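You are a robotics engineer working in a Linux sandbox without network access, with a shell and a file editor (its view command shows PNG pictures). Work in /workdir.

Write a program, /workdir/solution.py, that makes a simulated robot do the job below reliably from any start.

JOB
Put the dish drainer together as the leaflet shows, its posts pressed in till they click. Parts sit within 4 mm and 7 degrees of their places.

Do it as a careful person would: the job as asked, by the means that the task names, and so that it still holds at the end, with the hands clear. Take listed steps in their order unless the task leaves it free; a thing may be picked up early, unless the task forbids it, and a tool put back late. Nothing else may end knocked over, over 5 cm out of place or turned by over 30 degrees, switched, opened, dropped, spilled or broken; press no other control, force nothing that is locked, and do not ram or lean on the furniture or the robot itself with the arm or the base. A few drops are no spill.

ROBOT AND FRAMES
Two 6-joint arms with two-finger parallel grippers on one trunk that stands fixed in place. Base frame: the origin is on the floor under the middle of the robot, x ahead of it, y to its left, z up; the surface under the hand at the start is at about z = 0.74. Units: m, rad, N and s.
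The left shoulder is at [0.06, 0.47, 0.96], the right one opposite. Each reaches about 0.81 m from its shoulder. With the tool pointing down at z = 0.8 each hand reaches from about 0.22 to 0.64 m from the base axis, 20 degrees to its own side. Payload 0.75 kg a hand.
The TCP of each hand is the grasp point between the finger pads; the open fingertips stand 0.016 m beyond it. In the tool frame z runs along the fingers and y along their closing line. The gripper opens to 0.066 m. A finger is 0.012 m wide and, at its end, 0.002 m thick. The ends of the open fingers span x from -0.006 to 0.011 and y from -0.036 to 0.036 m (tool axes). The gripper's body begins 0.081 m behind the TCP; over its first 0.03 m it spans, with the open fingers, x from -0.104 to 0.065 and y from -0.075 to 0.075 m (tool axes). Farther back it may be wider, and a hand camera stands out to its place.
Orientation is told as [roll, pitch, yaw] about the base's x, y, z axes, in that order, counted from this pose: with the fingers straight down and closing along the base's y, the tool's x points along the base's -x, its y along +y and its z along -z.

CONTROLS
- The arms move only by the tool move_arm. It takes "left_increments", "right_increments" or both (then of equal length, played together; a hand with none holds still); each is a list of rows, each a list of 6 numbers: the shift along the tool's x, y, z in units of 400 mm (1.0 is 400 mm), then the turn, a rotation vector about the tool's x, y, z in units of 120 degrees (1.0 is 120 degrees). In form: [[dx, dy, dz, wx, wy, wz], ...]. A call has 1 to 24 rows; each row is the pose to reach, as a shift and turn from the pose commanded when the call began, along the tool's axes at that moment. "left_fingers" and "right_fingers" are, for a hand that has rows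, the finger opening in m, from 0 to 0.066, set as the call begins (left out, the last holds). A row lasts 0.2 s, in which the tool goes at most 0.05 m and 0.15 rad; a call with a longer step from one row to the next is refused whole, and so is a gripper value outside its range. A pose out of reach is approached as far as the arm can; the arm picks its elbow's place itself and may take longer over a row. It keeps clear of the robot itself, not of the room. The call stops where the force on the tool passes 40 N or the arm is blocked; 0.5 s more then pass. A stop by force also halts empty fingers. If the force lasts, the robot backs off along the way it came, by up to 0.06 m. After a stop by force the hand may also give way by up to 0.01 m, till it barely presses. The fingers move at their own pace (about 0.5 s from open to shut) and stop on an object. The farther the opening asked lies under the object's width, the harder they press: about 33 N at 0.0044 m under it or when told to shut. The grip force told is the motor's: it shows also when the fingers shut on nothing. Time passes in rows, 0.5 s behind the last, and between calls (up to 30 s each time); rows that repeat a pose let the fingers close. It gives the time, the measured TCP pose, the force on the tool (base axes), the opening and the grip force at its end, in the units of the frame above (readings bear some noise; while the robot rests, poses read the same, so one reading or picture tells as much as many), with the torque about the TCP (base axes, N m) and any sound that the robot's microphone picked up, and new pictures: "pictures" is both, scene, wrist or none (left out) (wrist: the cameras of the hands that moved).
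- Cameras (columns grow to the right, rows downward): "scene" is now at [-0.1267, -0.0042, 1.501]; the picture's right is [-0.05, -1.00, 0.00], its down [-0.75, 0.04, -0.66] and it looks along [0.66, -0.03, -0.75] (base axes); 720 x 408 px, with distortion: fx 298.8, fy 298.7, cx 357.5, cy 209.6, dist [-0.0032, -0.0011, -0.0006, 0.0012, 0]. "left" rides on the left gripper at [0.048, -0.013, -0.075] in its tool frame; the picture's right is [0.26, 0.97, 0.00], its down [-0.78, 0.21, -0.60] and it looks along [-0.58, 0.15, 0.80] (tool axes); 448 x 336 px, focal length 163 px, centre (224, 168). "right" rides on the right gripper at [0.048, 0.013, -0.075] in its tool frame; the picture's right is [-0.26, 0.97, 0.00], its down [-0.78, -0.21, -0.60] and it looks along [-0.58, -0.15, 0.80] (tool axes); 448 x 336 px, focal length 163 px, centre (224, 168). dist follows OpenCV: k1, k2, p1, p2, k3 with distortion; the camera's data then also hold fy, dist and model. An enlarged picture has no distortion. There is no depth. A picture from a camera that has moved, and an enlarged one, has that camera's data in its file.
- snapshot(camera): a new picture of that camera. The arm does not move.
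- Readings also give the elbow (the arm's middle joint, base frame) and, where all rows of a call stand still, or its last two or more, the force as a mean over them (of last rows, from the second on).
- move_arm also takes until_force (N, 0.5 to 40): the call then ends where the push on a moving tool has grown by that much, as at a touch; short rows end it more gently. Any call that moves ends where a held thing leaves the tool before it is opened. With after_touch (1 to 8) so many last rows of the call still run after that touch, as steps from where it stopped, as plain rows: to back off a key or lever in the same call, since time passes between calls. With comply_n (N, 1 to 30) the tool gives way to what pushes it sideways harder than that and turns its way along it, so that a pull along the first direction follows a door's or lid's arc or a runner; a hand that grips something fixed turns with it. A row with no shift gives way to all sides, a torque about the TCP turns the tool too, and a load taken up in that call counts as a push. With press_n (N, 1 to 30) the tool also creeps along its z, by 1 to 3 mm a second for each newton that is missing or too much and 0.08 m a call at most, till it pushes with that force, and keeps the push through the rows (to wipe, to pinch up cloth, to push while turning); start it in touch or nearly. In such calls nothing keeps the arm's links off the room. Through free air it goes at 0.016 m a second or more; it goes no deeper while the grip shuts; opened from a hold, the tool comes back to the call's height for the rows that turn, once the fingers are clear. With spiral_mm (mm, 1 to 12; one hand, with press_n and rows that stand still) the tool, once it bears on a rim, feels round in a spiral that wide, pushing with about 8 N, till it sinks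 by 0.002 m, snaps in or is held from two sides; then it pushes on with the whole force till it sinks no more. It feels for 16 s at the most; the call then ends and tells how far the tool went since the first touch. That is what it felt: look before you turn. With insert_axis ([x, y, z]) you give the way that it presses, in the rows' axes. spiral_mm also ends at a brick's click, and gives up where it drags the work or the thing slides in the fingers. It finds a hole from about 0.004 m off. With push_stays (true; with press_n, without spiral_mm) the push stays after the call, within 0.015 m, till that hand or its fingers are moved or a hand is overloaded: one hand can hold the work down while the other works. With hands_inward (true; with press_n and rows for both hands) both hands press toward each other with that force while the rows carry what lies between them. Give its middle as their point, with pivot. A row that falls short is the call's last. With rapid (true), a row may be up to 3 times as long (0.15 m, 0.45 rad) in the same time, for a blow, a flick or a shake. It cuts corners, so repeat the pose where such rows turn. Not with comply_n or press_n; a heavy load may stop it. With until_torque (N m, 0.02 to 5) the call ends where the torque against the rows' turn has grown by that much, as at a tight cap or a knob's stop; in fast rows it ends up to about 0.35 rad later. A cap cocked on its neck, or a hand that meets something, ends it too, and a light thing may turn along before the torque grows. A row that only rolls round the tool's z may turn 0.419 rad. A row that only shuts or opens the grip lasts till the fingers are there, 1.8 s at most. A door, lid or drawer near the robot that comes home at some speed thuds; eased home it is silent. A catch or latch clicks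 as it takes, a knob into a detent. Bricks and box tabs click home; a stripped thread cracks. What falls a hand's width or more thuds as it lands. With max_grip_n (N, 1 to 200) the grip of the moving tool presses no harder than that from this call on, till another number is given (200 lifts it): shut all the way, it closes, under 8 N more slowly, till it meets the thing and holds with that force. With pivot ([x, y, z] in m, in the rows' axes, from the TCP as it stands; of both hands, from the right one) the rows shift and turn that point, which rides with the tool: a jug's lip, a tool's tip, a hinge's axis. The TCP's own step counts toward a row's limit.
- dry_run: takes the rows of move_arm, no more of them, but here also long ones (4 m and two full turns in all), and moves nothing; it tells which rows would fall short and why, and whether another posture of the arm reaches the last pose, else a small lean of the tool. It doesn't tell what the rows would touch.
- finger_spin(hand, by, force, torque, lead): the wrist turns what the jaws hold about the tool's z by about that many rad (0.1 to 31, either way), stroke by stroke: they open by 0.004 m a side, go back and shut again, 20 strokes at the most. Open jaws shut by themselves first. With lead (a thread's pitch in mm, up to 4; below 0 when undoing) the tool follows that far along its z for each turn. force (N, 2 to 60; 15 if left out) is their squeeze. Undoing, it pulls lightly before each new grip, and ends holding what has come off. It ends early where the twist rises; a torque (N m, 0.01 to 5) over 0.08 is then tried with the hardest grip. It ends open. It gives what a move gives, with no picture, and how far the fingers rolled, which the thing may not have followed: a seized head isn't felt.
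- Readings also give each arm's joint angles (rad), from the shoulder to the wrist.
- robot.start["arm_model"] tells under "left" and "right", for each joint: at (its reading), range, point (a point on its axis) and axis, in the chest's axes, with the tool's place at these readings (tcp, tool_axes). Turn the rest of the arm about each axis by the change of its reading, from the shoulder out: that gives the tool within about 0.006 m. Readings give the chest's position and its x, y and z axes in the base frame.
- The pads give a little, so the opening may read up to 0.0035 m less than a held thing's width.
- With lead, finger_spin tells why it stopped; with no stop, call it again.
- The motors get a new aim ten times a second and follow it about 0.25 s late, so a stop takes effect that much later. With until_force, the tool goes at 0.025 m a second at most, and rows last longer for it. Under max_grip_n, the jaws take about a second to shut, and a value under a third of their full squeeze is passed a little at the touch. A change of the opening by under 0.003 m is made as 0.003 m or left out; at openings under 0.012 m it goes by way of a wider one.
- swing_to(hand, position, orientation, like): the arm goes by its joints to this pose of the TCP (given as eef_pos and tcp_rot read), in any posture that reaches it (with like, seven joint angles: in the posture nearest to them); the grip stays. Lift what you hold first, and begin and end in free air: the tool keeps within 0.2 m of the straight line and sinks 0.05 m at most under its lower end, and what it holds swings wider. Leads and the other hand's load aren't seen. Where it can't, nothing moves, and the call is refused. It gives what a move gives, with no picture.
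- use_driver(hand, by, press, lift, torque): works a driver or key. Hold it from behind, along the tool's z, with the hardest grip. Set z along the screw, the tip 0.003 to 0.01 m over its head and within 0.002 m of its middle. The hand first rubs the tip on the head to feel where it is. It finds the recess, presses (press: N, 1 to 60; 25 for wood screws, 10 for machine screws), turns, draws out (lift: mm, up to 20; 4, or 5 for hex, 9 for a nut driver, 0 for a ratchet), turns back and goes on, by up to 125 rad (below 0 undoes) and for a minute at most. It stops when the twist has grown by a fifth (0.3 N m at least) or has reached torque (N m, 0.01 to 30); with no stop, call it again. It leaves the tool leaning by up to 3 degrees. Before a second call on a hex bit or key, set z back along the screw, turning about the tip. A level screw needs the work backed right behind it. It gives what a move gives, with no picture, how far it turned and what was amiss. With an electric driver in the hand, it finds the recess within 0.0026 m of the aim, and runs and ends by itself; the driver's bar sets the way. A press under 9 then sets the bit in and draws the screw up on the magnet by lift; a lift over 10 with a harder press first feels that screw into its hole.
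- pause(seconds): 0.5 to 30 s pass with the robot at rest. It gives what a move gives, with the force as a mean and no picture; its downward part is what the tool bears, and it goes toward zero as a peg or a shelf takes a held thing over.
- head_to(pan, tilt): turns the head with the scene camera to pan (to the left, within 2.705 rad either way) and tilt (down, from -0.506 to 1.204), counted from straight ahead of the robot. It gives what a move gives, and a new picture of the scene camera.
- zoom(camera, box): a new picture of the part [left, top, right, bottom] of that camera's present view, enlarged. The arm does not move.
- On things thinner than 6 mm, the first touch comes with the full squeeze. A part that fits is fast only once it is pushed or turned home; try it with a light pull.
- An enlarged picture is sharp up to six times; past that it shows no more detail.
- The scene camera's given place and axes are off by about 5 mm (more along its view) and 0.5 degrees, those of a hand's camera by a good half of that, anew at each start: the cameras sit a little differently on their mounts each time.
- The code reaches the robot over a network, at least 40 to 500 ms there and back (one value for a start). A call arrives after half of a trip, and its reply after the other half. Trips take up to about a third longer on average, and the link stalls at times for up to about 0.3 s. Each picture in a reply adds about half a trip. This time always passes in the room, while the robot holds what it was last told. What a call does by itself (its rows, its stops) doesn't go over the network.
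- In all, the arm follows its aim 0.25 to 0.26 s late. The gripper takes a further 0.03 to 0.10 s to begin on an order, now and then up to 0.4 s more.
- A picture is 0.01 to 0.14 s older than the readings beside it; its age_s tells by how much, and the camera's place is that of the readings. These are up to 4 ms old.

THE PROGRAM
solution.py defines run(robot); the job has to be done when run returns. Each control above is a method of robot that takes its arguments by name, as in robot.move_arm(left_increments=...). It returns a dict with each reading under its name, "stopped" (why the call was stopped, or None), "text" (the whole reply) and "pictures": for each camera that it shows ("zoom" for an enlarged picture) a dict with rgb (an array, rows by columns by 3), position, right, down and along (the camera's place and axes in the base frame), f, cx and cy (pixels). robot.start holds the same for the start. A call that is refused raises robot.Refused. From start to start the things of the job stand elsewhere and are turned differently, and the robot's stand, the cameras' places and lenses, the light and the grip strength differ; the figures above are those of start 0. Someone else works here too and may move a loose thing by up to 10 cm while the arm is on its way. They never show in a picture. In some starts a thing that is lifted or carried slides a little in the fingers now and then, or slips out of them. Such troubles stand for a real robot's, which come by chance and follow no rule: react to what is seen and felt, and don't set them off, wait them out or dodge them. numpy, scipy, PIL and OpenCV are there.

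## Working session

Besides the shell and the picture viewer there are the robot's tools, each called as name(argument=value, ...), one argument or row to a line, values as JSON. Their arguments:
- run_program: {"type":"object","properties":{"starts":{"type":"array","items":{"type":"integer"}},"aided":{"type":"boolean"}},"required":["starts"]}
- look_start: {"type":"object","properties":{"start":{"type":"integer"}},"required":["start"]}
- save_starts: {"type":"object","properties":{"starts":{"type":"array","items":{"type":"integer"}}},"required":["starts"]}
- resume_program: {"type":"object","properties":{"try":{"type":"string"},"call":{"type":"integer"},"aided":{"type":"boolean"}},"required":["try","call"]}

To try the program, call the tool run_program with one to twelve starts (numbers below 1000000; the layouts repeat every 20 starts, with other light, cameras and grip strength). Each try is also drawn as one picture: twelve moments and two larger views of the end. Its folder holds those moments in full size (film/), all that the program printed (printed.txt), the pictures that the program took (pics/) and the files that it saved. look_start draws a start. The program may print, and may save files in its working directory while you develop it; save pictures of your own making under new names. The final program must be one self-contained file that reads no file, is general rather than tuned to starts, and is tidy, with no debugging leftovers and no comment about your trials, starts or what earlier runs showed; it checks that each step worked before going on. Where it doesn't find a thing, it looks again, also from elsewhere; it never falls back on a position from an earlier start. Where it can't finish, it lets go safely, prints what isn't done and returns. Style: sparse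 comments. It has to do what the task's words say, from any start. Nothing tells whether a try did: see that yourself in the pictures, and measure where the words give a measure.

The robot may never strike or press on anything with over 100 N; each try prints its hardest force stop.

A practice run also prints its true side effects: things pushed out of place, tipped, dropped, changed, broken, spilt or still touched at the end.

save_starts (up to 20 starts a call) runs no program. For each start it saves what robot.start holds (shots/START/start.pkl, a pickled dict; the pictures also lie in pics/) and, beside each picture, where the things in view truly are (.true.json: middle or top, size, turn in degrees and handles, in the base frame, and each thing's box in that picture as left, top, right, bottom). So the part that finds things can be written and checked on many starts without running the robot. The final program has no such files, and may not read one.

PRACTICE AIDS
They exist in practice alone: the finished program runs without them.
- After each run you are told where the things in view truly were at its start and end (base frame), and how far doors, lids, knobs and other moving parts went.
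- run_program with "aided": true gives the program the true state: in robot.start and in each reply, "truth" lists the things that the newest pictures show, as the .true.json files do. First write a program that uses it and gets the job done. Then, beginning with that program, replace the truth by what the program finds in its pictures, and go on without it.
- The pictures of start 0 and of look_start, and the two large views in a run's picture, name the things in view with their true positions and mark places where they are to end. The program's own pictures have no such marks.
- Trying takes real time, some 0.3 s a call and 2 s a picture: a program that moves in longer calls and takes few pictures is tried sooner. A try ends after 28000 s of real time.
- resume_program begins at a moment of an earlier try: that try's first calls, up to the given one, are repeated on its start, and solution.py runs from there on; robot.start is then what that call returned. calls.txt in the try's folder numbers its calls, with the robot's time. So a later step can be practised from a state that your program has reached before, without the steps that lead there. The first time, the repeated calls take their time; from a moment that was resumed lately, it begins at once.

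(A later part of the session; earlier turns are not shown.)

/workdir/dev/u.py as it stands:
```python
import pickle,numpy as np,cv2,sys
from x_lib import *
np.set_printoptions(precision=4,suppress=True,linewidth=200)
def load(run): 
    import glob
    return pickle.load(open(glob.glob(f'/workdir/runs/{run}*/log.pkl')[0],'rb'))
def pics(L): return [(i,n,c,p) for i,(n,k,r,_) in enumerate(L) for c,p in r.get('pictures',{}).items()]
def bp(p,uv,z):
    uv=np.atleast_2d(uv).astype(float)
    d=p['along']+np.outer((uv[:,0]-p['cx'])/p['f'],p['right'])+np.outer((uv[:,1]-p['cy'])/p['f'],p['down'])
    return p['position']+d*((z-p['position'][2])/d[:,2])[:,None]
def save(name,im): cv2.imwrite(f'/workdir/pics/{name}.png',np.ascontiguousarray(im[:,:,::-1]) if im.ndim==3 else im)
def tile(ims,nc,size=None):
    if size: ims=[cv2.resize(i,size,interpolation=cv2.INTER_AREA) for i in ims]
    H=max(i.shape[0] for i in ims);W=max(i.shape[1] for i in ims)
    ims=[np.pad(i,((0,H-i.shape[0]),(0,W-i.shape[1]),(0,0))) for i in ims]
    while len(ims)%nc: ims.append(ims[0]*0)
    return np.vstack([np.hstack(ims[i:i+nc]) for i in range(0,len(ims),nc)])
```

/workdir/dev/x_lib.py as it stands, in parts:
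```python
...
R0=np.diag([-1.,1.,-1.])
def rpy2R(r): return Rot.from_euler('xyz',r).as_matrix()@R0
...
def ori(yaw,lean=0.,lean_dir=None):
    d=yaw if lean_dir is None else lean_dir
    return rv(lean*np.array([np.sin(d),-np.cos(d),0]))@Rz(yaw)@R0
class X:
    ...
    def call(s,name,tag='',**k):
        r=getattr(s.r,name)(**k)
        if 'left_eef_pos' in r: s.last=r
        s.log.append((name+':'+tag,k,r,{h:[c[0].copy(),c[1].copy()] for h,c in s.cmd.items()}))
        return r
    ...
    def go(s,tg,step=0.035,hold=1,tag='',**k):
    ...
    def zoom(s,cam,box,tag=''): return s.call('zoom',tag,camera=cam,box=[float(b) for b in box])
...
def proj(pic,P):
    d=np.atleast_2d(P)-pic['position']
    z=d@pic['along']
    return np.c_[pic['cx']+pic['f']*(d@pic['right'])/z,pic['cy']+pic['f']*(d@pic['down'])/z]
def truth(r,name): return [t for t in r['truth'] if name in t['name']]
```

```bash
cd /workdir/dev && python3 -c "
from u import *
L=load('004')
def crop(i,b,s=5,g=2.0):
    im=L[i][2]['pictures']['zoom']['rgb'][b[1]:b[3],b[0]:b[2]].astype(float)
    im=np.clip(im*g,0,255).astype(np.uint8)
    return cv2.resize(im,(420,420),interpolation=cv2.INTER_CUBIC)
save('a',tile([crop(3,(30,40,170,180)),crop(3,(500,130,680,310)),crop(3,(560,270,700,410)),crop(10,(360,100,444,184)),crop(10,(90,200,250,336)),crop(33,(40,110,180,250))],3))
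"

```

```text
(no output)
```

View /workdir/pics/a.png

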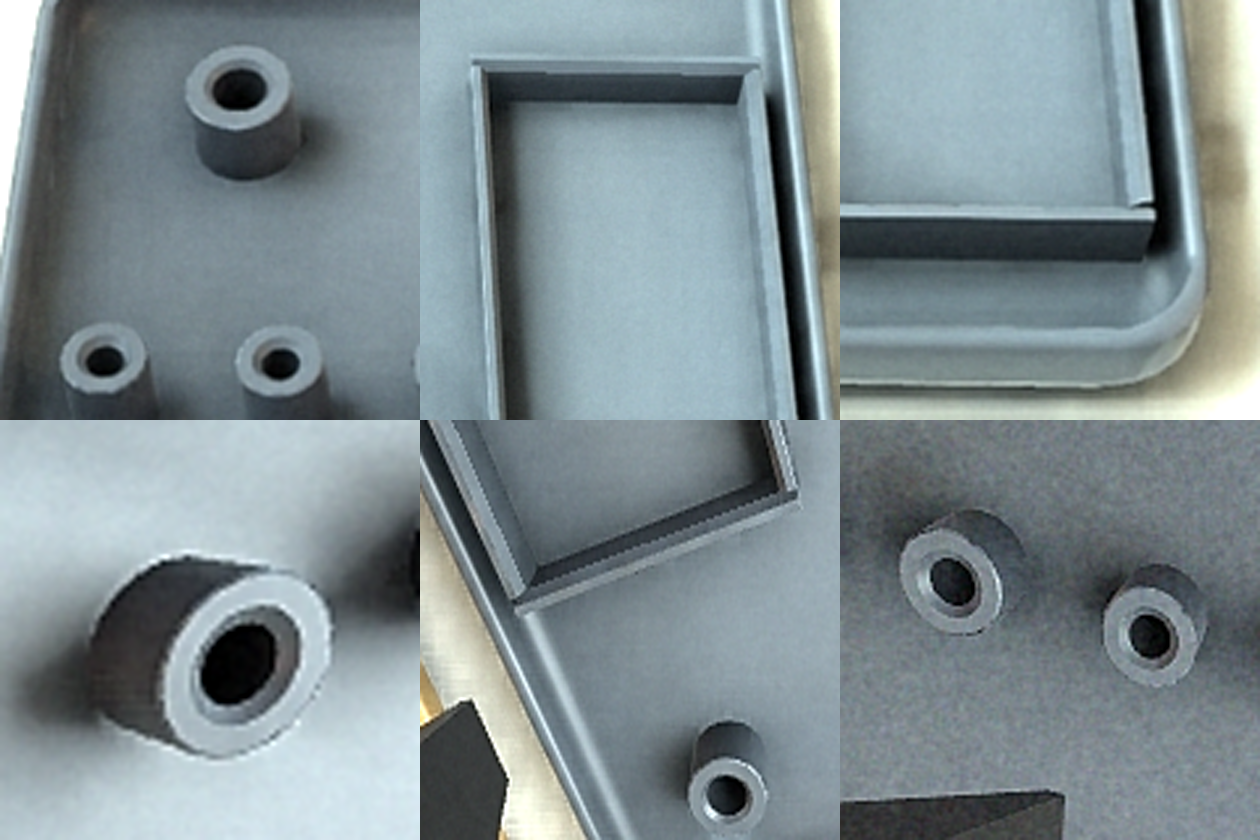

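```bash
cd /workdir/dev && cat > s1_core.py <<'E'
import numpy as np
import cv2
from scipy.spatial import ConvexHull
from scipy.spatial.transform import Rotation

MM = 0.001
DEG = np.pi / 180
TABLE = 0.74
EX, EY, EZ = np.eye(3)
DOWN = np.diag([-1.0, 1.0, -1.0])
RNG = np.random.default_rng(0)


# ---------------------------------------------------------------- geometry

def rot(v):
    return cv2.Rodrigues(np.asarray(v, float))[0]


def rotvec(R):
    return Rotation.from_matrix(R).as_rotvec()


def frame(p=(0, 0, 0), R=None):
    T = np.eye(4)
    T[:3, 3] = p
    if R is not None:
        T[:3, :3] = R
    return T


def flat(x, y, z, yaw=0.0):
    return frame((x, y, z), rot((0, 0, yaw)))


def inv(T):
    return frame(-T[:3, :3].T @ T[:3, 3], T[:3, :3].T)


def apply(T, P):
    return np.asarray(P, float) @ T[:3, :3].T + T[:3, 3]


def twist(x):
    return frame(x[:3], rot(x[3:6]))


def untwist(T):
    return np.r_[T[:3, 3], rotvec(T[:3, :3])]


def nudged(T, x):
    """T shifted and turned about its own origin, along the outer frame's axes."""
    return frame(T[:3, 3] + x[:3], rot(x[3:6]) @ T[:3, :3])


def gap(A, B):
    """The nudge that takes A to B."""
    return np.r_[B[:3, 3] - A[:3, 3], rotvec(B[:3, :3] @ A[:3, :3].T)]


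def raised(T, dz):
    return frame(T[:3, 3] + dz * EZ, T[:3, :3])


def norm(v):
    return np.linalg.norm(v, axis=-1)


def unit(v):
    v = np.asarray(v, float)
    return v / np.maximum(norm(v), 1e-12)[..., None]


def wrap(a):
    return (a + np.pi) % (2 * np.pi) - np.pi


def yaw_of(T):
    return np.arctan2(T[1, 0] - T[0, 1], T[0, 0] + T[1, 1])


def tilt_of(T):
    return np.arccos(np.clip(T[2, 2], -1, 1))


def corners(lo, hi):
    return np.array([(x, y, z) for x in (lo[0], hi[0]) for y in (lo[1], hi[1]) for z in (lo[2], hi[2])], float)


def solid(points):
    """A convex body as rows (n, d) with n.p + d <= 0 inside."""
    return np.unique(ConvexHull(points).equations.round(7), axis=0)


def box(lo, hi):
    return solid(corners(lo, hi))


def prism(x, y, r, z0, z1):
    a = np.arange(8) * np.pi / 4
    return solid([(x + r * np.cos(t), y + r * np.sin(t), z) for t in a for z in (z0, z1)])


def placed(T, solids):
    back = inv(T)
    return [s @ back for s in solids]


def hidden(eye, P, solids):
    out = np.zeros(len(P), bool)
    D = P - eye
    length = norm(D)
    for s in solids:
        rate = D @ s[:, :3].T
        rate[np.abs(rate) < 1e-12] = 1e-12
        t = -(s[:, :3] @ eye + s[:, 3]) / rate
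        enter = np.where(rate < 0, t, 0).max(1).clip(0)
        leave = np.where(rate > 0, t, 1).min(1).clip(None, 1)
        out |= (leave - enter) * length > 0.8 * MM
    return out


# ---------------------------------------------------------------- edges
# A row holds a point, its tangent, its outward side, the picture channel that
# shows it, and the sign of that channel's outward change (0: either).

ANY, LIGHT, TEAL, YELLOW = range(4)


def edge_rows(P, T, out, channel, sign):
    E = np.zeros((len(P), 11))
    E[:, :3], E[:, 3:6], E[:, 6:9], E[:, 9], E[:, 10] = P, T, out, channel, sign
    return E


def line(a, b, step=3 * MM):
    a, b = np.array(a, float), np.array(b, float)
    n = max(1, int(round(norm(b - a) / step)))
    return a + np.outer((np.arange(n) + 0.5) / n, b - a), np.tile(unit(b - a), (n, 1))


def arc(centre, r, u=EX, v=EY, a0=0.0, a1=2 * np.pi, n=12):
    a = a0 + (a1 - a0) * (np.arange(n) + 0.5) / n
    c, s = np.cos(a)[:, None], np.sin(a)[:, None]
    return centre + r * (c * u + s * v), c * v - s * u


def segment(a, b, out, channel=ANY, sign=0, step=3 * MM):
    return edge_rows(*line(a, b, step), out, channel, sign)


def ring(centre, r, channel=ANY, sign=0, u=EX, v=EY, n=12):
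    P, T = arc(np.array(centre, float), r, u, v, n=n)
    return edge_rows(P, T, (P - centre) / r, channel, sign)


def tube(curve, r, eye, channel=ANY, sign=0):
    C, T = curve
    side = unit(np.cross(T, C - eye))
    r = np.reshape(r, (-1, 1))
    return np.vstack([edge_rows(C + s * r * side, T, s * side, channel, sign) for s in (1, -1)])


def ball(centre, r, eye, channel=ANY, sign=0, n=20):
    d = unit(centre - eye)
    u = unit(np.cross(d, EZ + 0.01 * EX))
    return ring(centre, r, channel, sign, u, np.cross(d, u), n)


# ---------------------------------------------------------------- pictures

class View:
    BINS = 16

    def __init__(self, picture):
        self.rgb = np.asarray(picture["rgb"])
        self.h, self.w = self.rgb.shape[:2]
        self.f = picture["f"]
        self.centre = np.array([picture["cx"], picture["cy"]]) - 0.5
        axes = np.array([picture[k] for k in ("right", "down", "along")], float).T
        self.told = frame(picture["position"], Rotation.from_matrix(axes).as_matrix())
        self.pose = self.told
        self.cache = {}

    def pixels(self, P):
        """Pixels of points given in the camera's frame."""
        return self.centre + self.f * P[..., :2] / np.maximum(P[..., 2:], 0.005)

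    def project(self, P):
        return self.pixels(apply(inv(self.pose), P))

    def rays(self, uv):
        xy = (np.atleast_2d(uv) - self.centre) / self.f
        return np.c_[xy, np.ones(len(xy))] @ self.pose[:3, :3].T

    def on_level(self, uv, z):
        d = self.rays(uv)
        return self.pose[:3, 3] + d * ((z - self.pose[2, 3]) / d[:, 2])[:, None]

    def inside(self, uv, margin=2):
        return ((uv > margin) & (uv < np.array([self.w, self.h]) - 1 - margin)).all(-1)

    def logs(self):
        if "logs" not in self.cache:
            self.cache["logs"] = np.log(cv2.GaussianBlur(self.rgb.astype(np.float32), (0, 0), 0.7) + 12)
        return self.cache["logs"]

    def channel(self, which):
        r, g, b = cv2.split(self.logs())
        if which == LIGHT:
            return (r + g + b) / 3
        if which == TEAL:
            return np.clip((g + b) / 2 - r, -0.1, 0.7)
        return np.clip((r + g) / 2 - b, 0.2, 1.6)

    def slope(self, which):
        if ("slope", which) not in self.cache:
            if which == ANY:
                planes = [self.channel(LIGHT), 0.7 * self.channel(TEAL), 0.7 * self.channel(YELLOW)]
            else:
                planes = [self.channel(which)]
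            best = None
            for p in planes:
                g = np.dstack([cv2.Sobel(p, -1, 1, 0), cv2.Sobel(p, -1, 0, 1)]) / 8
                best = g if best is None else np.where((norm(g) > norm(best))[..., None], g, best)
            self.cache["slope", which] = best
        return self.cache["slope", which]

    def response(self, which, spread):
        """Edge evidence by direction, widened by `spread` pixels; maps shrink as it grows."""
        if ("raw", which) not in self.cache:
            g = self.slope(which)
            size = norm(g) + 1e-6
            weight = size ** 2 / (size ** 2 + 0.035 ** 2)
            maps = []
            for k in range(self.BINS):
                a = 2 * np.pi * k / self.BINS
                c = (g[..., 0] * np.float32(np.cos(a)) + g[..., 1] * np.float32(np.sin(a))) / size
                c = np.square(c if which == ANY else np.maximum(c, 0))
                maps.append(np.square(np.square(c)) * weight)
            self.cache["raw", which] = maps
        if (which, spread) not in self.cache:
            shrink = max(1, spread // 2)
            maps = []
            for m in self.cache["raw", which]:
                if spread > 1:
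                    m = cv2.dilate(cv2.blur(m, (2, 2)), np.ones((spread | 1, spread | 1), np.uint8))[::shrink, ::shrink]
                maps.append(cv2.GaussianBlur(m, (0, 0), 0.6 * spread / shrink))
            maps = np.array(maps)
            maps -= 0.6 * maps.mean(0)
            self.cache[which, spread] = np.pad(maps, ((0, 0), (1, 1), (1, 1))), shrink
        return self.cache[which, spread]


class Sight:
    """The visible edges of one thing in one view; `place(x)` is the thing in the camera's frame."""

    def __init__(self, view, edges, place, blockers=(), weight=1.0):
        self.view, self.edges, self.place, self.blockers, self.weight = view, edges, place, blockers, weight

    def prepare(self, x):
        T = self.place(x)
        E = self.edges(inv(T)[:3, 3])
        P = apply(T, E[:, :3])
        uv = self.view.pixels(P)
        keep = (P[:, 2] > 0.02) & self.view.inside(uv)
        keep[keep] = ~hidden(np.zeros(3), P[keep], self.blockers)
        E, P, uv = E[keep], P[keep], uv[keep]
        along = self.view.pixels(P + 1e-4 * E[:, 3:6] @ T[:3, :3].T) - uv
        out = self.view.pixels(P + 1e-4 * E[:, 6:9] @ T[:3, :3].T) - uv
        n = unit(along)[:, ::-1] * (1, -1)
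        n *= np.where((n * out).sum(1) * np.where(E[:, 10] < 0, -1, 1) < 0, -1, 1)[:, None]
        keep = norm(along) * P[:, 2] / self.view.f > 0.12e-4
        self.E, self.uv, self.normal, self.depth = E[keep], uv[keep], n[keep], P[keep, 2]
        return len(self.E)

    def jacobian(self, x, steps):
        J = np.zeros((len(self.E), 2, len(x)))
        for k in np.flatnonzero(steps):
            y = x.copy()
            y[k] += 0.01 * steps[k]
            J[:, :, k] = 100 * (self.view.pixels(apply(self.place(y), self.E[:, :3])) - self.uv)
        return J

    def evidence(self, uv, spread, rows=slice(None)):
        """Summed response for each set of pixels in uv (sets, points, 2)."""
        total = np.zeros(len(uv))
        normal, channel = self.normal[rows], self.E[rows, 9]
        k = np.round(np.arctan2(normal[:, 1], normal[:, 0]) * View.BINS / (2 * np.pi)).astype(int) % View.BINS
        for which in np.unique(channel):
            maps, shrink = self.view.response(int(which), spread)
            m = channel == which
            ij = (uv[:, m] / shrink + 1.5).astype(int)
            total += maps[k[m], ij[..., 1].clip(0, maps.shape[1] - 1), ij[..., 0].clip(0, maps.shape[2] - 1)].sum(1)
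        return total

    def offsets(self, reach):
        """For each point the distance along its normal to the picture's edge, and how clear that edge is."""
        d = np.arange(-reach - 1, reach + 1.1, 0.5)
        at = (self.uv[:, None] + d[None, :, None] * self.normal[:, None]).astype(np.float32)
        rise = np.zeros(at.shape[:2])
        for which in np.unique(self.E[:, 9]):
            m = self.E[:, 9] == which
            g = cv2.remap(self.view.slope(int(which)), at[m], None, cv2.INTER_CUBIC)
            r = (g * self.normal[m, None]).sum(2)
            r = np.abs(r) if which == ANY else np.maximum(r, 0)
            rise[m] = r * (r / (norm(g) + 1e-6)) ** 2
        mid, before, after = rise[:, 1:-1], rise[:, :-2], rise[:, 2:]
        clear = mid ** 2 / (mid ** 2 + 0.03 ** 2)
        merit = (mid >= before) * (mid > after) * np.sqrt(mid) * np.exp(-(d[1:-1] / reach) ** 2)
        i, j = np.arange(len(mid)), merit.argmax(1)
        bend = np.minimum(before[i, j] - 2 * mid[i, j] + after[i, j], -1e-9)
        fine = np.clip(0.25 * (before[i, j] - after[i, j]) / bend, -0.25, 0.25)
        return d[1:-1][j] + fine, clear[i, j] * (merit[i, j] > 0)


class Fit:
    """Finds the x (prior: zero mean, deviations sigma) that lays the sights' edges on the pictures."""

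    def __init__(self, sights, sigma, x=None):
        self.sights = sights
        self.sigma = np.array(sigma, float)
        self.x = np.zeros(len(self.sigma)) if x is None else np.array(x, float)
        self.cov = np.diag(self.sigma ** 2)
        self.support = 0.0

    def seen(self):
        return [s for s in self.sights if s.prepare(self.x)]

    def search(self, spreads=(8, 4, 2), tries=1500):
        scale = np.where(self.sigma > 0, self.sigma, 1)
        root = np.diag((self.sigma > 0) * 1.0)
        for spread in spreads:
            sights = self.seen()
            count = sum(len(s.E) for s in sights)
            if not count:
                break
            rows = slice(None, None, 1 + count // 260)
            J = [s.jacobian(self.x, self.sigma)[rows] for s in sights]
            points = sum(len(j) * s.weight for j, s in zip(J, sights))
            motion = sum(j.reshape(-1, len(scale)).T @ j.reshape(-1, len(scale)) for j in J) / sum(map(len, J))
            local = np.linalg.cholesky(np.linalg.inv(motion / spread ** 2 + 2 * np.eye(len(scale)))) * (self.sigma > 0)[:, None]
            if spread != spreads[0]:
                root = 1.5 * local

            def score(Z):
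                total = sum(s.weight * s.evidence(s.uv[rows] + (Z @ j.reshape(-1, len(scale)).T).reshape(len(Z), -1, 2),
                                                  spread, rows) for s, j in zip(sights, J))
                return total / points - 0.004 * ((Z + self.x / scale) ** 2).sum(1)

            Z = RNG.normal(size=(tries if spread == spreads[0] else 300, len(scale))) @ root.T
            Z[0] = 0
            S = score(Z)
            for keep, size in ((40, 1.0), (30, 0.8), (20, 0.6), (10, 0.45), (6, 0.3), (4, 0.2)):
                best = np.argsort(-S)[:keep]
                new = Z[RNG.choice(best, 300)] + size * RNG.normal(size=(300, len(scale))) @ local.T
                Z, S = np.vstack([Z[best], new]), np.r_[S[best], score(new)]
            self.x = self.x + Z[S.argmax()] * self.sigma
        return self

    def refine(self, reaches=(4, 3, 2, 2, 1.5)):
        scale = np.where(self.sigma > 0, self.sigma, 1)
        for reach in reaches:
            sights = self.seen()
            if not sights:
                self.support = 0.0
                break
            A = np.vstack([(s.jacobian(self.x, self.sigma) * s.normal[:, :, None]).sum(1) for s in sights])
            found = [s.offsets(reach) for s in sights]
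            d, clear = (np.concatenate(c) for c in zip(*found))
            trust = np.concatenate([s.weight / (1 + (0.25 * MM * s.view.f / s.depth) ** 2) for s in sights])
            z = np.zeros(len(scale))
            for _ in range(5):
                w = trust * clear / (1 + ((d - A @ z) / (0.35 * reach)) ** 2) ** 2
                H = A.T @ (A * w[:, None]) + np.eye(len(z))
                z = np.linalg.solve(H, A.T @ (w * d) - self.x / scale)
            self.x = self.x + z * self.sigma
            self.cov = np.linalg.inv(H) * np.outer(self.sigma, self.sigma)
            hits = clear * (np.abs(d - A @ z) < 1.2)
            self.support = hits.mean()
            for s, h in zip(sights, np.split(hits, np.cumsum([len(s.E) for s in sights])[:-1])):
                s.hits = h
        return self
E
cat > m0.py <<'E'
from s1_core import *
G=dict(hu=-.142,hv0=-.068,hv1=.022,pv=.082,hz=.024,pz=.026,hb=.0033,pb=.0043,ho=.0075,po=.0092,ch=.0015,
       wu=.125,wv=-.023,wa=.032,wb=.0545,wz=.02,rr=.002,rz=.014,ra=.163,rb=.108,gu=.057,gv=-.023,gs=.024,gz=.016,gr=.003,fl=.006)
def base_edges(eye,G=G,full=False):
    E=[]
    for v in (G['hv0'],G['hv1']):
        for i in range(6):
            u=G['hu']+.03*i
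            E+=[ring(np.array([u,v,G['hz']-G['ch']]),G['hb'],LIGHT,1),ring(np.array([u,v,G['hz']]),G['ho'],LIGHT,-1)]
    for i in range(4):
        u=-.126+.084*i
        E+=[ring(np.array([u,G['pv'],G['pz']-G['ch']]),G['pb'],LIGHT,1),ring(np.array([u,G['pv'],G['pz']]),G['po'],LIGHT,-1)]
    return np.vstack(E)
E
cat >> u.py <<'E'
from s1_core import *
def draw(sights,x=None,s=2,gain=None,crop=None):
    sights=sights if isinstance(sights,list) else [sights]
    v=sights[0].view
    im=v.rgb.astype(float); 
    im=255*(im/np.percentile(im,99.5)).clip(0,1)**0.65
    im=cv2.resize(im.astype(np.uint8),None,fx=s,fy=s,interpolation=cv2.INTER_CUBIC)
    for q in sights:
        if x is not None: 
            if not q.prepare(x): continue
        d,c=q.offsets(1.5)
        for uv,dd,cc in zip(q.uv,d,c):
            col=(0,255,0) if cc>0.4 and abs(dd)<1.2 else (255,0,0)
            cv2.circle(im,(int(round(((uv[0]+.5)*s-.5)*4)),int(round(((uv[1]+.5)*s-.5)*4))),4,col,-1,cv2.LINE_AA,2)
    return im
E
cat > t1.py <<'E'
from u import *
from m0 import *
import time
L=load('004')
B=flat(.372,.004,TABLE,-91*DEG)
ims=[]
for i,c,h in ((3,'zoom',None),(9,'right','right'),(10,'zoom','right'),(12,'right','right'),(13,'zoom','right'),(32,'left','left'),(33,'zoom','left')):
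    t=time.time()
    v=View(L[i][2]['pictures'][c])
    if h:
        r=L[i if c!='zoom' else i-1][2]; T=frame(r[h+'_eef_pos'],rpy2R(r[h+'_tcp_rot'])); M=inv(T)@v.told
        s=Sight(v,base_edges,lambda x:inv(nudged(T,x)@M)@B); sg=[.007]*3+[3*DEG]*3
    else:
        s=Sight(v,base_edges,lambda x:inv(nudged(v.told,x))@B); sg=[.007]*3+[.6*DEG]*3
    f=Fit([s],sg).search((8,4,2) if v.f>200 else (4,2,1),4000).refine()
    print(i,h,f.x[:3]*1000,f.x[3:]/DEG,round(f.support,2),len(s.E),np.sqrt(np.diag(f.cov))*[1000,1000,1000,57,57,57],round(time.time()-t,2))
    if c=='zoom': ims.append(draw(s,f.x,1.5))
save('a',tile(ims[1:3],2))
E
python3 t1.py
```

```text
3 None [ 5.4227 -0.4852 -2.0668] [-0.455   0.0316 -0.3898] 0.72 384 [1.7441 2.2957 2.0638 0.1434 0.162  0.0746] 0.25
9 right [ 2.8054  1.1101 -4.1679] [ 0.5943 -3.1582 -4.3284] 0.73 166 [1.2396 0.6682 0.9021 0.3082 0.6201 0.1951] 0.12
10 right [ 7.4686 -1.4809 -2.8364] [ 1.218  -0.6699 -3.5966] 0.6 71 [2.8708 2.9204 1.0642 1.263  1.5449 0.5928] 0.07
12 right [ 5.08    0.7755 -2.6296] [ 0.2954 -1.4782 -4.1908] 0.82 240 [1.3064 0.5673 0.691  0.2264 0.6194 0.1248] 0.14
13 right [ 5.0028  0.5808 -2.9267] [ 0.3798 -1.6024 -3.9514] 0.68 143 [1.9716 0.9433 0.8332 0.4281 0.9768 0.1712] 0.09
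32 left [11.6526  2.0995 -7.1869] [ 2.6349 -2.9517 -0.0535] 0.86 226 [0.8866 0.8009 0.3816 0.3931 0.4803 0.1312] 0.11
33 left [10.2578  1.457  -7.6265] [ 2.9851 -3.7774  0.0313] 0.81 192 [0.7538 0.7861 0.3419 0.4013 0.4423 0.1482] 0.14
```

View /workdir/pics/a.png

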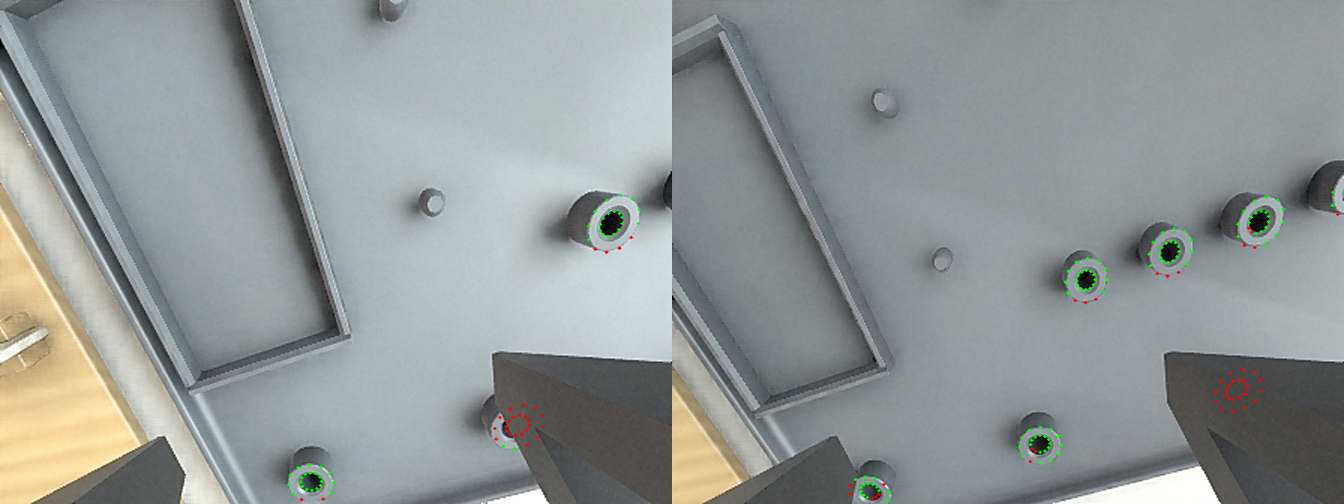

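```bash
cd /workdir/dev && cat > e2.py <<'E'
def run(robot):
    x=X(robot)
    try: body(x)
    finally: x.save()
def body(x):
    b=truth(x.last,'base')[0]; c=np.array(b['centre'])
    x.go({'left':([0.33,0.42,1.02],R0),'right':([0.3,-0.42,1.02],R0)})
    r=x.call('head_to',pan=0,tilt=0.95); pic=r['pictures']['scene']
    u,v=proj(pic,c)[0]; w=pic['f']*0.23
    x.zoom('scene',[u-w,v-w*0.57,u+w,v+w*0.57])
    rng=np.random.default_rng(1)
    for h,sg in (('right',-1),('left',1)):
        sh=np.array([0.06,0.47*sg,0.96])
        x.go({h:([c[0],c[1]+0.1*sg,0.95],R0)})
        for k in range(22):
            p=c+[rng.uniform(-0.05,0.07),sg*rng.uniform(-0.08,0.1),0]; p[2]=rng.uniform(0.85,0.92)
            d=p-sh; az=np.arctan2(d[1],d[0]); dist=np.hypot(d[0],d[1])
            lean=max(np.arcsin(np.clip((dist-0.57)/0.2,0,0.9)),rng.choice([0,0,0.3,0.5]))
            yaw=rng.uniform(-1.5,1.5)+0.3*az if k%3 else 0
            R=ori(yaw,lean,az+(rng.uniform(-0.8,0.8) if dist<0.56 else 0))
            r=x.go({h:(p,R)},hold=2,pictures='wrist',tag='cal '+h)
            if k%4==0: x.zoom(h,[112,0,336,168])
        x.go({h:([c[0],c[1]+0.1*sg,0.97],R0)})
        x.go({h:([0.3,0.42*sg,1.02],R0)})
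E
cat x_lib.py e2.py > ../solution.py
```

```text
(no output)
```

run_program(
  starts=[2,14],
  aided=true,
)

```text
start 2: the program ran to its end; ended at 140 s after 65 calls; force stops 0; side effects: none; picture: runs/005_start2/film.png
truly, at the start (base frame, m): drainer base middle [0.414, -0.002, 0.753], turned -91.0 degrees; plate hoop middle [0.384, 0.428, 0.794], turned -98.0 degrees; plate hoop middle [0.379, 0.392, 0.794], turned -98.0 degrees; plate hoop middle [0.373, 0.356, 0.794], turned -98.0 degrees; plate hoop middle [0.368, 0.321, 0.794], turned -98.0 degrees; plate hoop middle [0.363, 0.285, 0.794], turned -98.0 degrees; plate hoop middle [0.358, 0.25, 0.794], turned -98.0 degrees; teal cutlery cup middle [0.271, -0.286, 0.786], turned -176.0 degrees; cup divider middle [0.395, -0.22, 0.8], turned -91.0 degrees; cup divider middle [0.343, -0.219, 0.8], turned -91.0 degrees; yellow sponge dish middle [0.418, -0.352, 0.763], turned -169.0 degrees; teal glass post middle [0.5, -0.225, 0.807], turned -91.0 degrees; teal glass post middle [0.498, -0.281, 0.807], turned -91.0 degrees; teal glass post middle [0.497, -0.337, 0.807], turned -91.0 degrees; teal glass post middle [0.496, -0.393, 0.807], turned -91.0 degrees; post board middle [0.413, -0.308, 0.754], turned -91.0 degrees
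truly, at the end (base frame, m): drainer base middle [0.414, -0.002, 0.753], turned -91.0 degrees; plate hoop middle [0.384, 0.428, 0.794], turned -98.0 degrees; plate hoop middle [0.379, 0.392, 0.794], turned -98.0 degrees; plate hoop middle [0.373, 0.356, 0.794], turned -98.0 degrees; plate hoop middle [0.368, 0.321, 0.794], turned -98.0 degrees; plate hoop middle [0.363, 0.285, 0.794], turned -98.0 degrees; plate hoop middle [0.358, 0.25, 0.794], turned -98.0 degrees; teal cutlery cup middle [0.271, -0.286, 0.786], turned -176.0 degrees; cup divider middle [0.395, -0.22, 0.8], turned -91.0 degrees; cup divider middle [0.343, -0.219, 0.8], turned -91.0 degrees; yellow sponge dish middle [0.418, -0.352, 0.763], turned -169.0 degrees; teal glass post middle [0.5, -0.225, 0.807], turned -91.0 degrees; teal glass post middle [0.498, -0.281, 0.807], turned -91.0 degrees; teal glass post middle [0.497, -0.337, 0.807], turned -91.0 degrees; teal glass post middle [0.496, -0.393, 0.807], turned -91.0 degrees; hoop board middle [0.371, 0.339, 0.758], turned -98.0 degrees

start 14: the program ran to its end; ended at 130 s after 65 calls; force stops 0; side effects: none; picture: runs/005_start14/film.png
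truly, at the start (base frame, m): drainer base middle [0.43, 0.015, 0.753], turned -90.0 degrees; plate hoop middle [0.393, 0.427, 0.794], turned -97.0 degrees; plate hoop middle [0.389, 0.391, 0.794], turned -97.0 degrees; plate hoop middle [0.384, 0.355, 0.794], turned -97.0 degrees; plate hoop middle [0.38, 0.319, 0.794], turned -97.0 degrees; plate hoop middle [0.376, 0.284, 0.794], turned -97.0 degrees; plate hoop middle [0.371, 0.248, 0.794], turned -97.0 degrees; teal cutlery cup middle [0.324, -0.407, 0.79], turned -102.0 degrees; cup divider middle [0.399, -0.217, 0.8], turned -89.0 degrees; cup divider middle [0.347, -0.218, 0.8], turned -89.0 degrees; yellow sponge dish middle [0.43, -0.308, 0.763], turned 8.0 degrees; teal glass post middle [0.504, -0.218, 0.807], turned -89.0 degrees; teal glass post middle [0.505, -0.274, 0.807], turned -89.0 degrees; teal glass post middle [0.506, -0.33, 0.807], turned -89.0 degrees; teal glass post middle [0.507, -0.386, 0.807], turned -89.0 degrees; hoop board middle [0.382, 0.337, 0.758], turned -97.0 degrees
truly, at the end (base frame, m): drainer base middle [0.43, 0.015, 0.753], turned -90.0 degrees; plate hoop middle [0.393, 0.427, 0.794], turned -97.0 degrees; plate hoop middle [0.389, 0.391, 0.794], turned -97.0 degrees; plate hoop middle [0.384, 0.355, 0.794], turned -97.0 degrees; plate hoop middle [0.38, 0.319, 0.794], turned -97.0 degrees; plate hoop middle [0.376, 0.284, 0.794], turned -97.0 degrees; plate hoop middle [0.371, 0.248, 0.794], turned -97.0 degrees; teal cutlery cup middle [0.324, -0.407, 0.79], turned -102.0 degrees; cup divider middle [0.399, -0.217, 0.8], turned -89.0 degrees; cup divider middle [0.347, -0.218, 0.8], turned -89.0 degrees; yellow sponge dish middle [0.43, -0.308, 0.763],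 turned 8.0 degrees; teal glass post middle [0.504, -0.218, 0.807], turned -89.0 degrees; teal glass post middle [0.505, -0.274, 0.807], turned -89.0 degrees; teal glass post middle [0.506, -0.33, 0.807], turned -89.0 degrees; teal glass post middle [0.507, -0.386, 0.807], turned -89.0 degrees; hoop board middle [0.382, 0.337, 0.758], turned -97.0 degrees
```

```bash
cd /workdir/dev && cat > t2.py <<'E'
from u import *
import pickle
ims=[]
for h in ('left','right'):
    acc=[]
    for s in range(20):
        d=pickle.load(open(f'/workdir/shots/{s}/start.pkl','rb')); p=d['pictures'][h]; acc.append(p['rgb'])
        T=frame(d[h+'_eef_pos'],rpy2R(d[h+'_tcp_rot'])); M=inv(T)@View(p).told
        if s<2: print(h,M[:3].round(4).tolist())
    im=np.percentile(np.array(acc),70,axis=0); im=(255*(im/200).clip(0,1)**.6).astype(np.uint8)
    im=cv2.resize(im,None,fx=1.6,fy=1.6)
    v=View(p)
    for sg in (1,-1):
        for P in corners((-.006,.033*sg,.016),(.006,.035*sg,.016)):
            u=v.pixels(apply(inv(M),P)); cv2.circle(im,(int(u[0]*1.6),int(u[1]*1.6)),2,(255,0,0),-1)
        for z in np.arange(-.06,.02,.01):
            u=v.pixels(apply(inv(M),[0,.033*sg,z])); cv2.circle(im,(int(u[0]*1.6),int(u[1]*1.6)),2,(0,255,0),-1)
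    ims.append(im)
save('a',tile(ims,2))
E
python3 t2.py
```

```text
left [[0.2566, -0.7755, -0.5769, 0.0487], [0.9665, 0.207, 0.1517, -0.0128], [0.0018, -0.5965, 0.8026, -0.0748]]
left [[0.2549, -0.7762, -0.5766, 0.049], [0.967, 0.2045, 0.1522, -0.0124], [-0.0002, -0.5964, 0.8027, -0.075]]
right [[-0.2564, -0.7764, -0.5757, 0.0478], [0.9666, -0.2051, -0.1538, 0.0124], [0.0014, -0.5959, 0.803, -0.0741]]
right [[-0.2568, -0.7754, -0.5769, 0.0483], [0.9665, -0.2064, -0.1528, 0.0124], [-0.0006, -0.5968, 0.8024, -0.0743]]
```

View /workdir/pics/a.png

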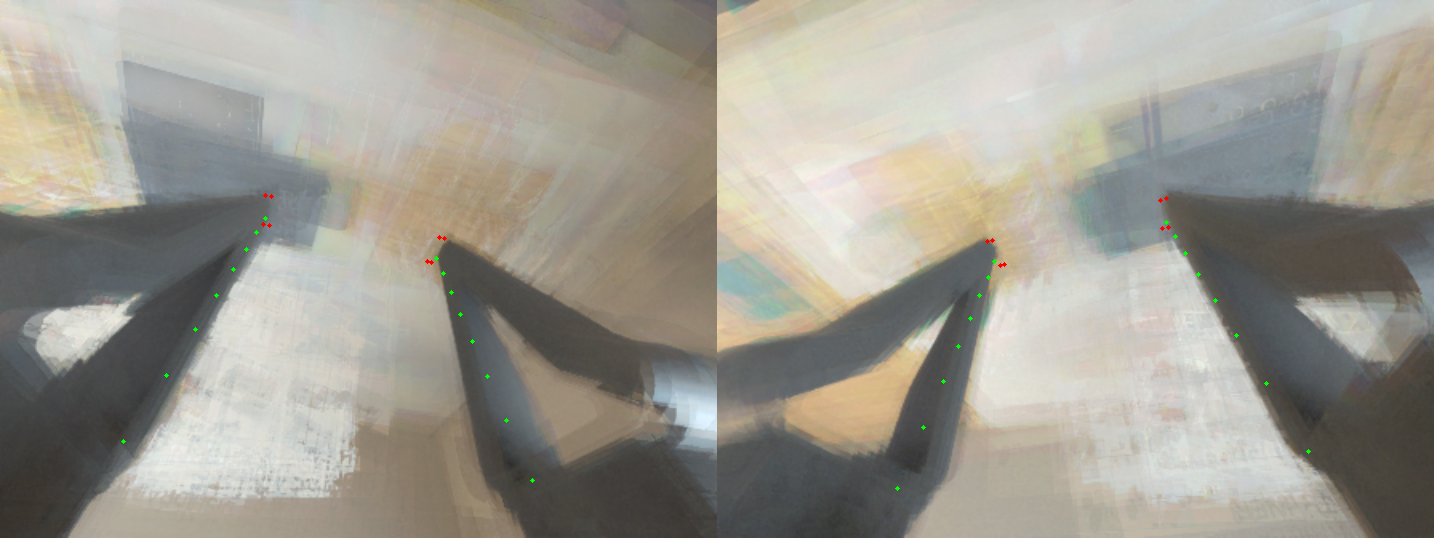

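```bash
cd /workdir/dev && cat >> u.py <<'E'
def fingers(w):
    return [solid(np.vstack([corners((-.008,s*(w/2-.002),.019),(.013,s*(w/2+.005),.018)),corners((-.016,s*(w/2-.002),-.06),(.024,s*(w/2+.045),-.059))])) for s in(1,-1)]
def indexed(fn):
    def g(eye):
        E=fn(eye); return np.c_[E,np.arange(len(E))]
    return g
def geom_ba(fits,efn,G,keys,iters=4,reach=2,prior=.002):
    """fits: Fit objects whose sights use efn(eye,G)."""
    for it in range(iters):
        H=np.eye(len(keys))/prior**2; g=np.zeros(len(keys))
        for f in fits:
            f.refine((reach,reach))
            As=[];Bs=[];ds=[];ws=[]
            for s in f.seen():
                A=(s.jacobian(f.x,f.sigma)*s.normal[:,:,None]).sum(1)
                T=s.place(f.x); eye=inv(T)[:3,3]; idx=s.E[:,11].astype(int)
                B=np.zeros((len(A),len(keys)))
                for j,k in enumerate(keys):
                    G[k]+=1e-7; E=s.edges(eye); G[k]-=1e-7
                    B[:,j]=((s.view.pixels(apply(T,E[idx,:3]))-s.uv)*s.normal).sum(1)/1e-7
                d,c=s.offsets(reach); As.append(A);Bs.append(B);ds.append(d);ws.append(c/(1+(d/(.4*reach))**2)**2)
            if not As: continue
            A,B,d,w=np.vstack(As),np.vstack(Bs),np.concatenate(ds),np.concatenate(ws)
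            Haa=np.linalg.inv(A.T@(A*w[:,None])+np.eye(A.shape[1])); Hab=A.T@(B*w[:,None])
            H+=B.T@(B*w[:,None])-Hab.T@Haa@Hab; g+=B.T@(w*d)-Hab.T@Haa@(A.T@(w*d)-f.x/np.where(f.sigma>0,f.sigma,1))
        dz=np.linalg.solve(H,g)
        for k,z in zip(keys,dz): G[k]+=z
    sd=np.sqrt(np.diag(np.linalg.inv(H)))
    print(' '.join('%s=%.2f(%.2f)'%(k,G[k]*1000,s*1000) for k,s in zip(keys,sd)),'support %.2f'%np.mean([f.support for f in fits]))
E
cat > m0.py <<'E'
from s1_core import *
G=dict(hu=-.142,hv0=-.068,hv1=.022,pv=.082,hz=.024,pz=.026,hb=.0033,pb=.0043,ho=.0075,po=.0092,ch=.0015,pch=.0015,hp=.03,pp=.084,pu=0.,
       wu=.125,wv=-.023,wa=.032,wb=.0545,wz=.02,rr=.003,rz=.012,ra=.162,rb=.107,ru=0.,rv=0.,gu=.057,gv=-.023,gs=.024,gz=.016,gr=.002,fl=.006,wa0=.031,wb0=.055)
PART={'s'}
def base_edges(eye,G=G):
    E=[]
    for v in (G['hv0'],G['hv1']):
        for i in range(6):
            u=G['hu']+G['hp']*i
            E+=[ring(np.array([u,v,G['hz']-G['ch']]),G['hb'],LIGHT,1),ring(np.array([u,v,G['hz']]),G['ho'],LIGHT,-1)]
    for i in range(4):
        u=G['pu']+G['pp']*(i-1.5)
        E+=[ring(np.array([u,G['pv'],G['pz']-G['pch']]),G['pb'],LIGHT,1),ring(np.array([u,G['pv'],G['pz']]),G['po'],LIGHT,-1)]
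    if 'r' in PART:
        c=np.array([G['ru'],G['rv'],G['rz']])
        for o,t,a,b in ((EX,EY,G['ra'],.09),(-EX,EY,G['ra'],.09),(EY,EX,G['rb'],.145),(-EY,EX,G['rb'],.145)):
            if (eye-c)@o<a:
                e=tube(line(c+o*a-t*b,c+o*a+t*b,.006),G['rr'],eye,LIGHT,1); E.append(e[e[:,6:9]@(o+.3*EZ)>0])
    if 'w' in PART:
        c=np.array([G['wu'],G['wv'],G['wz']])
        for o,t,a,b in ((EX,EY,G['wa'],.05),(-EX,EY,G['wa'],.05),(EY,EX,G['wb'],.028),(-EY,EX,G['wb'],.028)):
            E.append(segment(c+o*a-t*b,c+o*a+t*b,o,LIGHT,-1,.005))
    if 'g' in PART:
        for s in (1,-1): E.append(ring(np.array([G['gu'],G['gv']+s*G['gs'],G['gz']]),G['gr'],LIGHT,-1,n=8))
    return np.vstack(E)
E
cat > t3.py <<'E'
from u import *
from m0 import *
import m0
fits=[];rec=[]
for run,B in (('005_start2',flat(.414,-.002,TABLE,-91*DEG)),('005_start14',flat(.43,.015,TABLE,-90*DEG))):
    L=load(run); prev={}
    for i,(n,k,r,cmd) in enumerate(L):
        if 'cal' in n:
            h=n.split()[-1]; T=frame(r[h+'_eef_pos'],rpy2R(r[h+'_tcp_rot']))
            vs=[View(r['pictures'][h])]
            if L[i+1][0].startswith('zoom'): vs.append(View(L[i+1][2]['pictures']['zoom']))
            M=inv(T)@vs[0].told
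            ss=[Sight(v,indexed(base_edges),lambda x,T=T,M=M,B=B:inv(nudged(T,x)@M)@B,placed(inv(M),fingers(.066))) for v in vs]
            f=Fit(ss[:1],[.008]*3+[3*DEG]*3).search((4,2,1),6000).refine(); f.sights=ss; f.refine()
            for v in vs: v.cache={k:x for k,x in v.cache.items() if k[0]=='slope'}
            if f.support>.5 and len(ss[0].E)>120: fits.append(f); rec.append((run,h,i,T,M,r[h+'_joint angles'],cmd[h],r[h+'_ft_force']))
        if i==3:
            v=View(r['pictures']['zoom']); s=Sight(v,indexed(base_edges),lambda x,v=v,B=B:inv(nudged(v.told,x))@B)
            fits.append(Fit([s],[.007]*3+[.6*DEG]*3).search((8,4,2),3000).refine()); rec.append(None); fits[-1].sigma*=3
print(len(fits))
K='hv0 hv1 hz hb pb ho po ch pch hu hp'.split()
geom_ba(fits,base_edges,G,K)
PART.update('rwg')
geom_ba(fits,base_edges,G,'wu wv wa wb wz rz rr ra rb ru rv gu gv gs gz gr'.split(),6,3)
geom_ba(fits,base_edges,G,K+'wu wv wa wb wz rz rr ra rb ru rv gu gv gs gz gr'.split(),4,2)
pickle.dump((G,[(r,f.x,f.cov,f.support) for r,f in zip(rec,fits) if r]),open('cal1.pkl','wb'))
z=[f for f in fits if len(f.sights)==2]
save('a',tile([draw(fits[0].sights[0],fits[0].x,1.9)[:700,:1340]]+[np.hstack([draw(f.sights[1],f.x,1.5) for f in z[1:3]])],1))
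E
time python3 t3.py
```

```text
81
hv0=-68.85(0.07) hv1=21.02(0.06) hz=27.73(0.16) hb=2.75(0.01) pb=4.05(0.03) ho=7.39(0.01) po=9.46(0.03) ch=0.90(0.04) pch=0.63(0.07) hu=-142.78(0.10) hp=29.97(0.02) support 0.90
wu=124.26(0.07) wv=-23.79(0.05) wa=32.40(0.03) wb=56.38(0.05) wz=23.84(0.12) rz=25.87(0.44) rr=-9.31(0.82) ra=169.76(0.73) rb=113.01(0.75) ru=-0.06(0.04) rv=-4.18(0.08) gu=56.18(0.06) gv=-23.86(0.05) gs=24.00(0.04) gz=21.56(0.16) gr=2.12(0.03) support 0.81
hv0=-68.95(0.06) hv1=21.01(0.06) hz=27.68(0.13) hb=2.72(0.01) pb=4.05(0.03) ho=7.40(0.01) po=9.46(0.03) ch=0.88(0.04) pch=0.56(0.07) hu=-142.96(0.08) hp=29.99(0.02) wu=124.27(0.09) wv=-23.86(0.07) wa=32.41(0.04) wb=56.42(0.06) wz=23.94(0.16) rz=25.12(0.48) rr=-7.17(0.86) ra=167.80(0.76) rb=110.85(0.78) ru=-0.11(0.05) rv=-4.38(0.11) gu=56.18(0.07) gv=-23.92(0.07) gs=24.01(0.05) gz=21.72(0.20) gr=2.11(0.03) support 0.81
real	0m51.649s
user	1m3.134s
sys	0m1.129s
```

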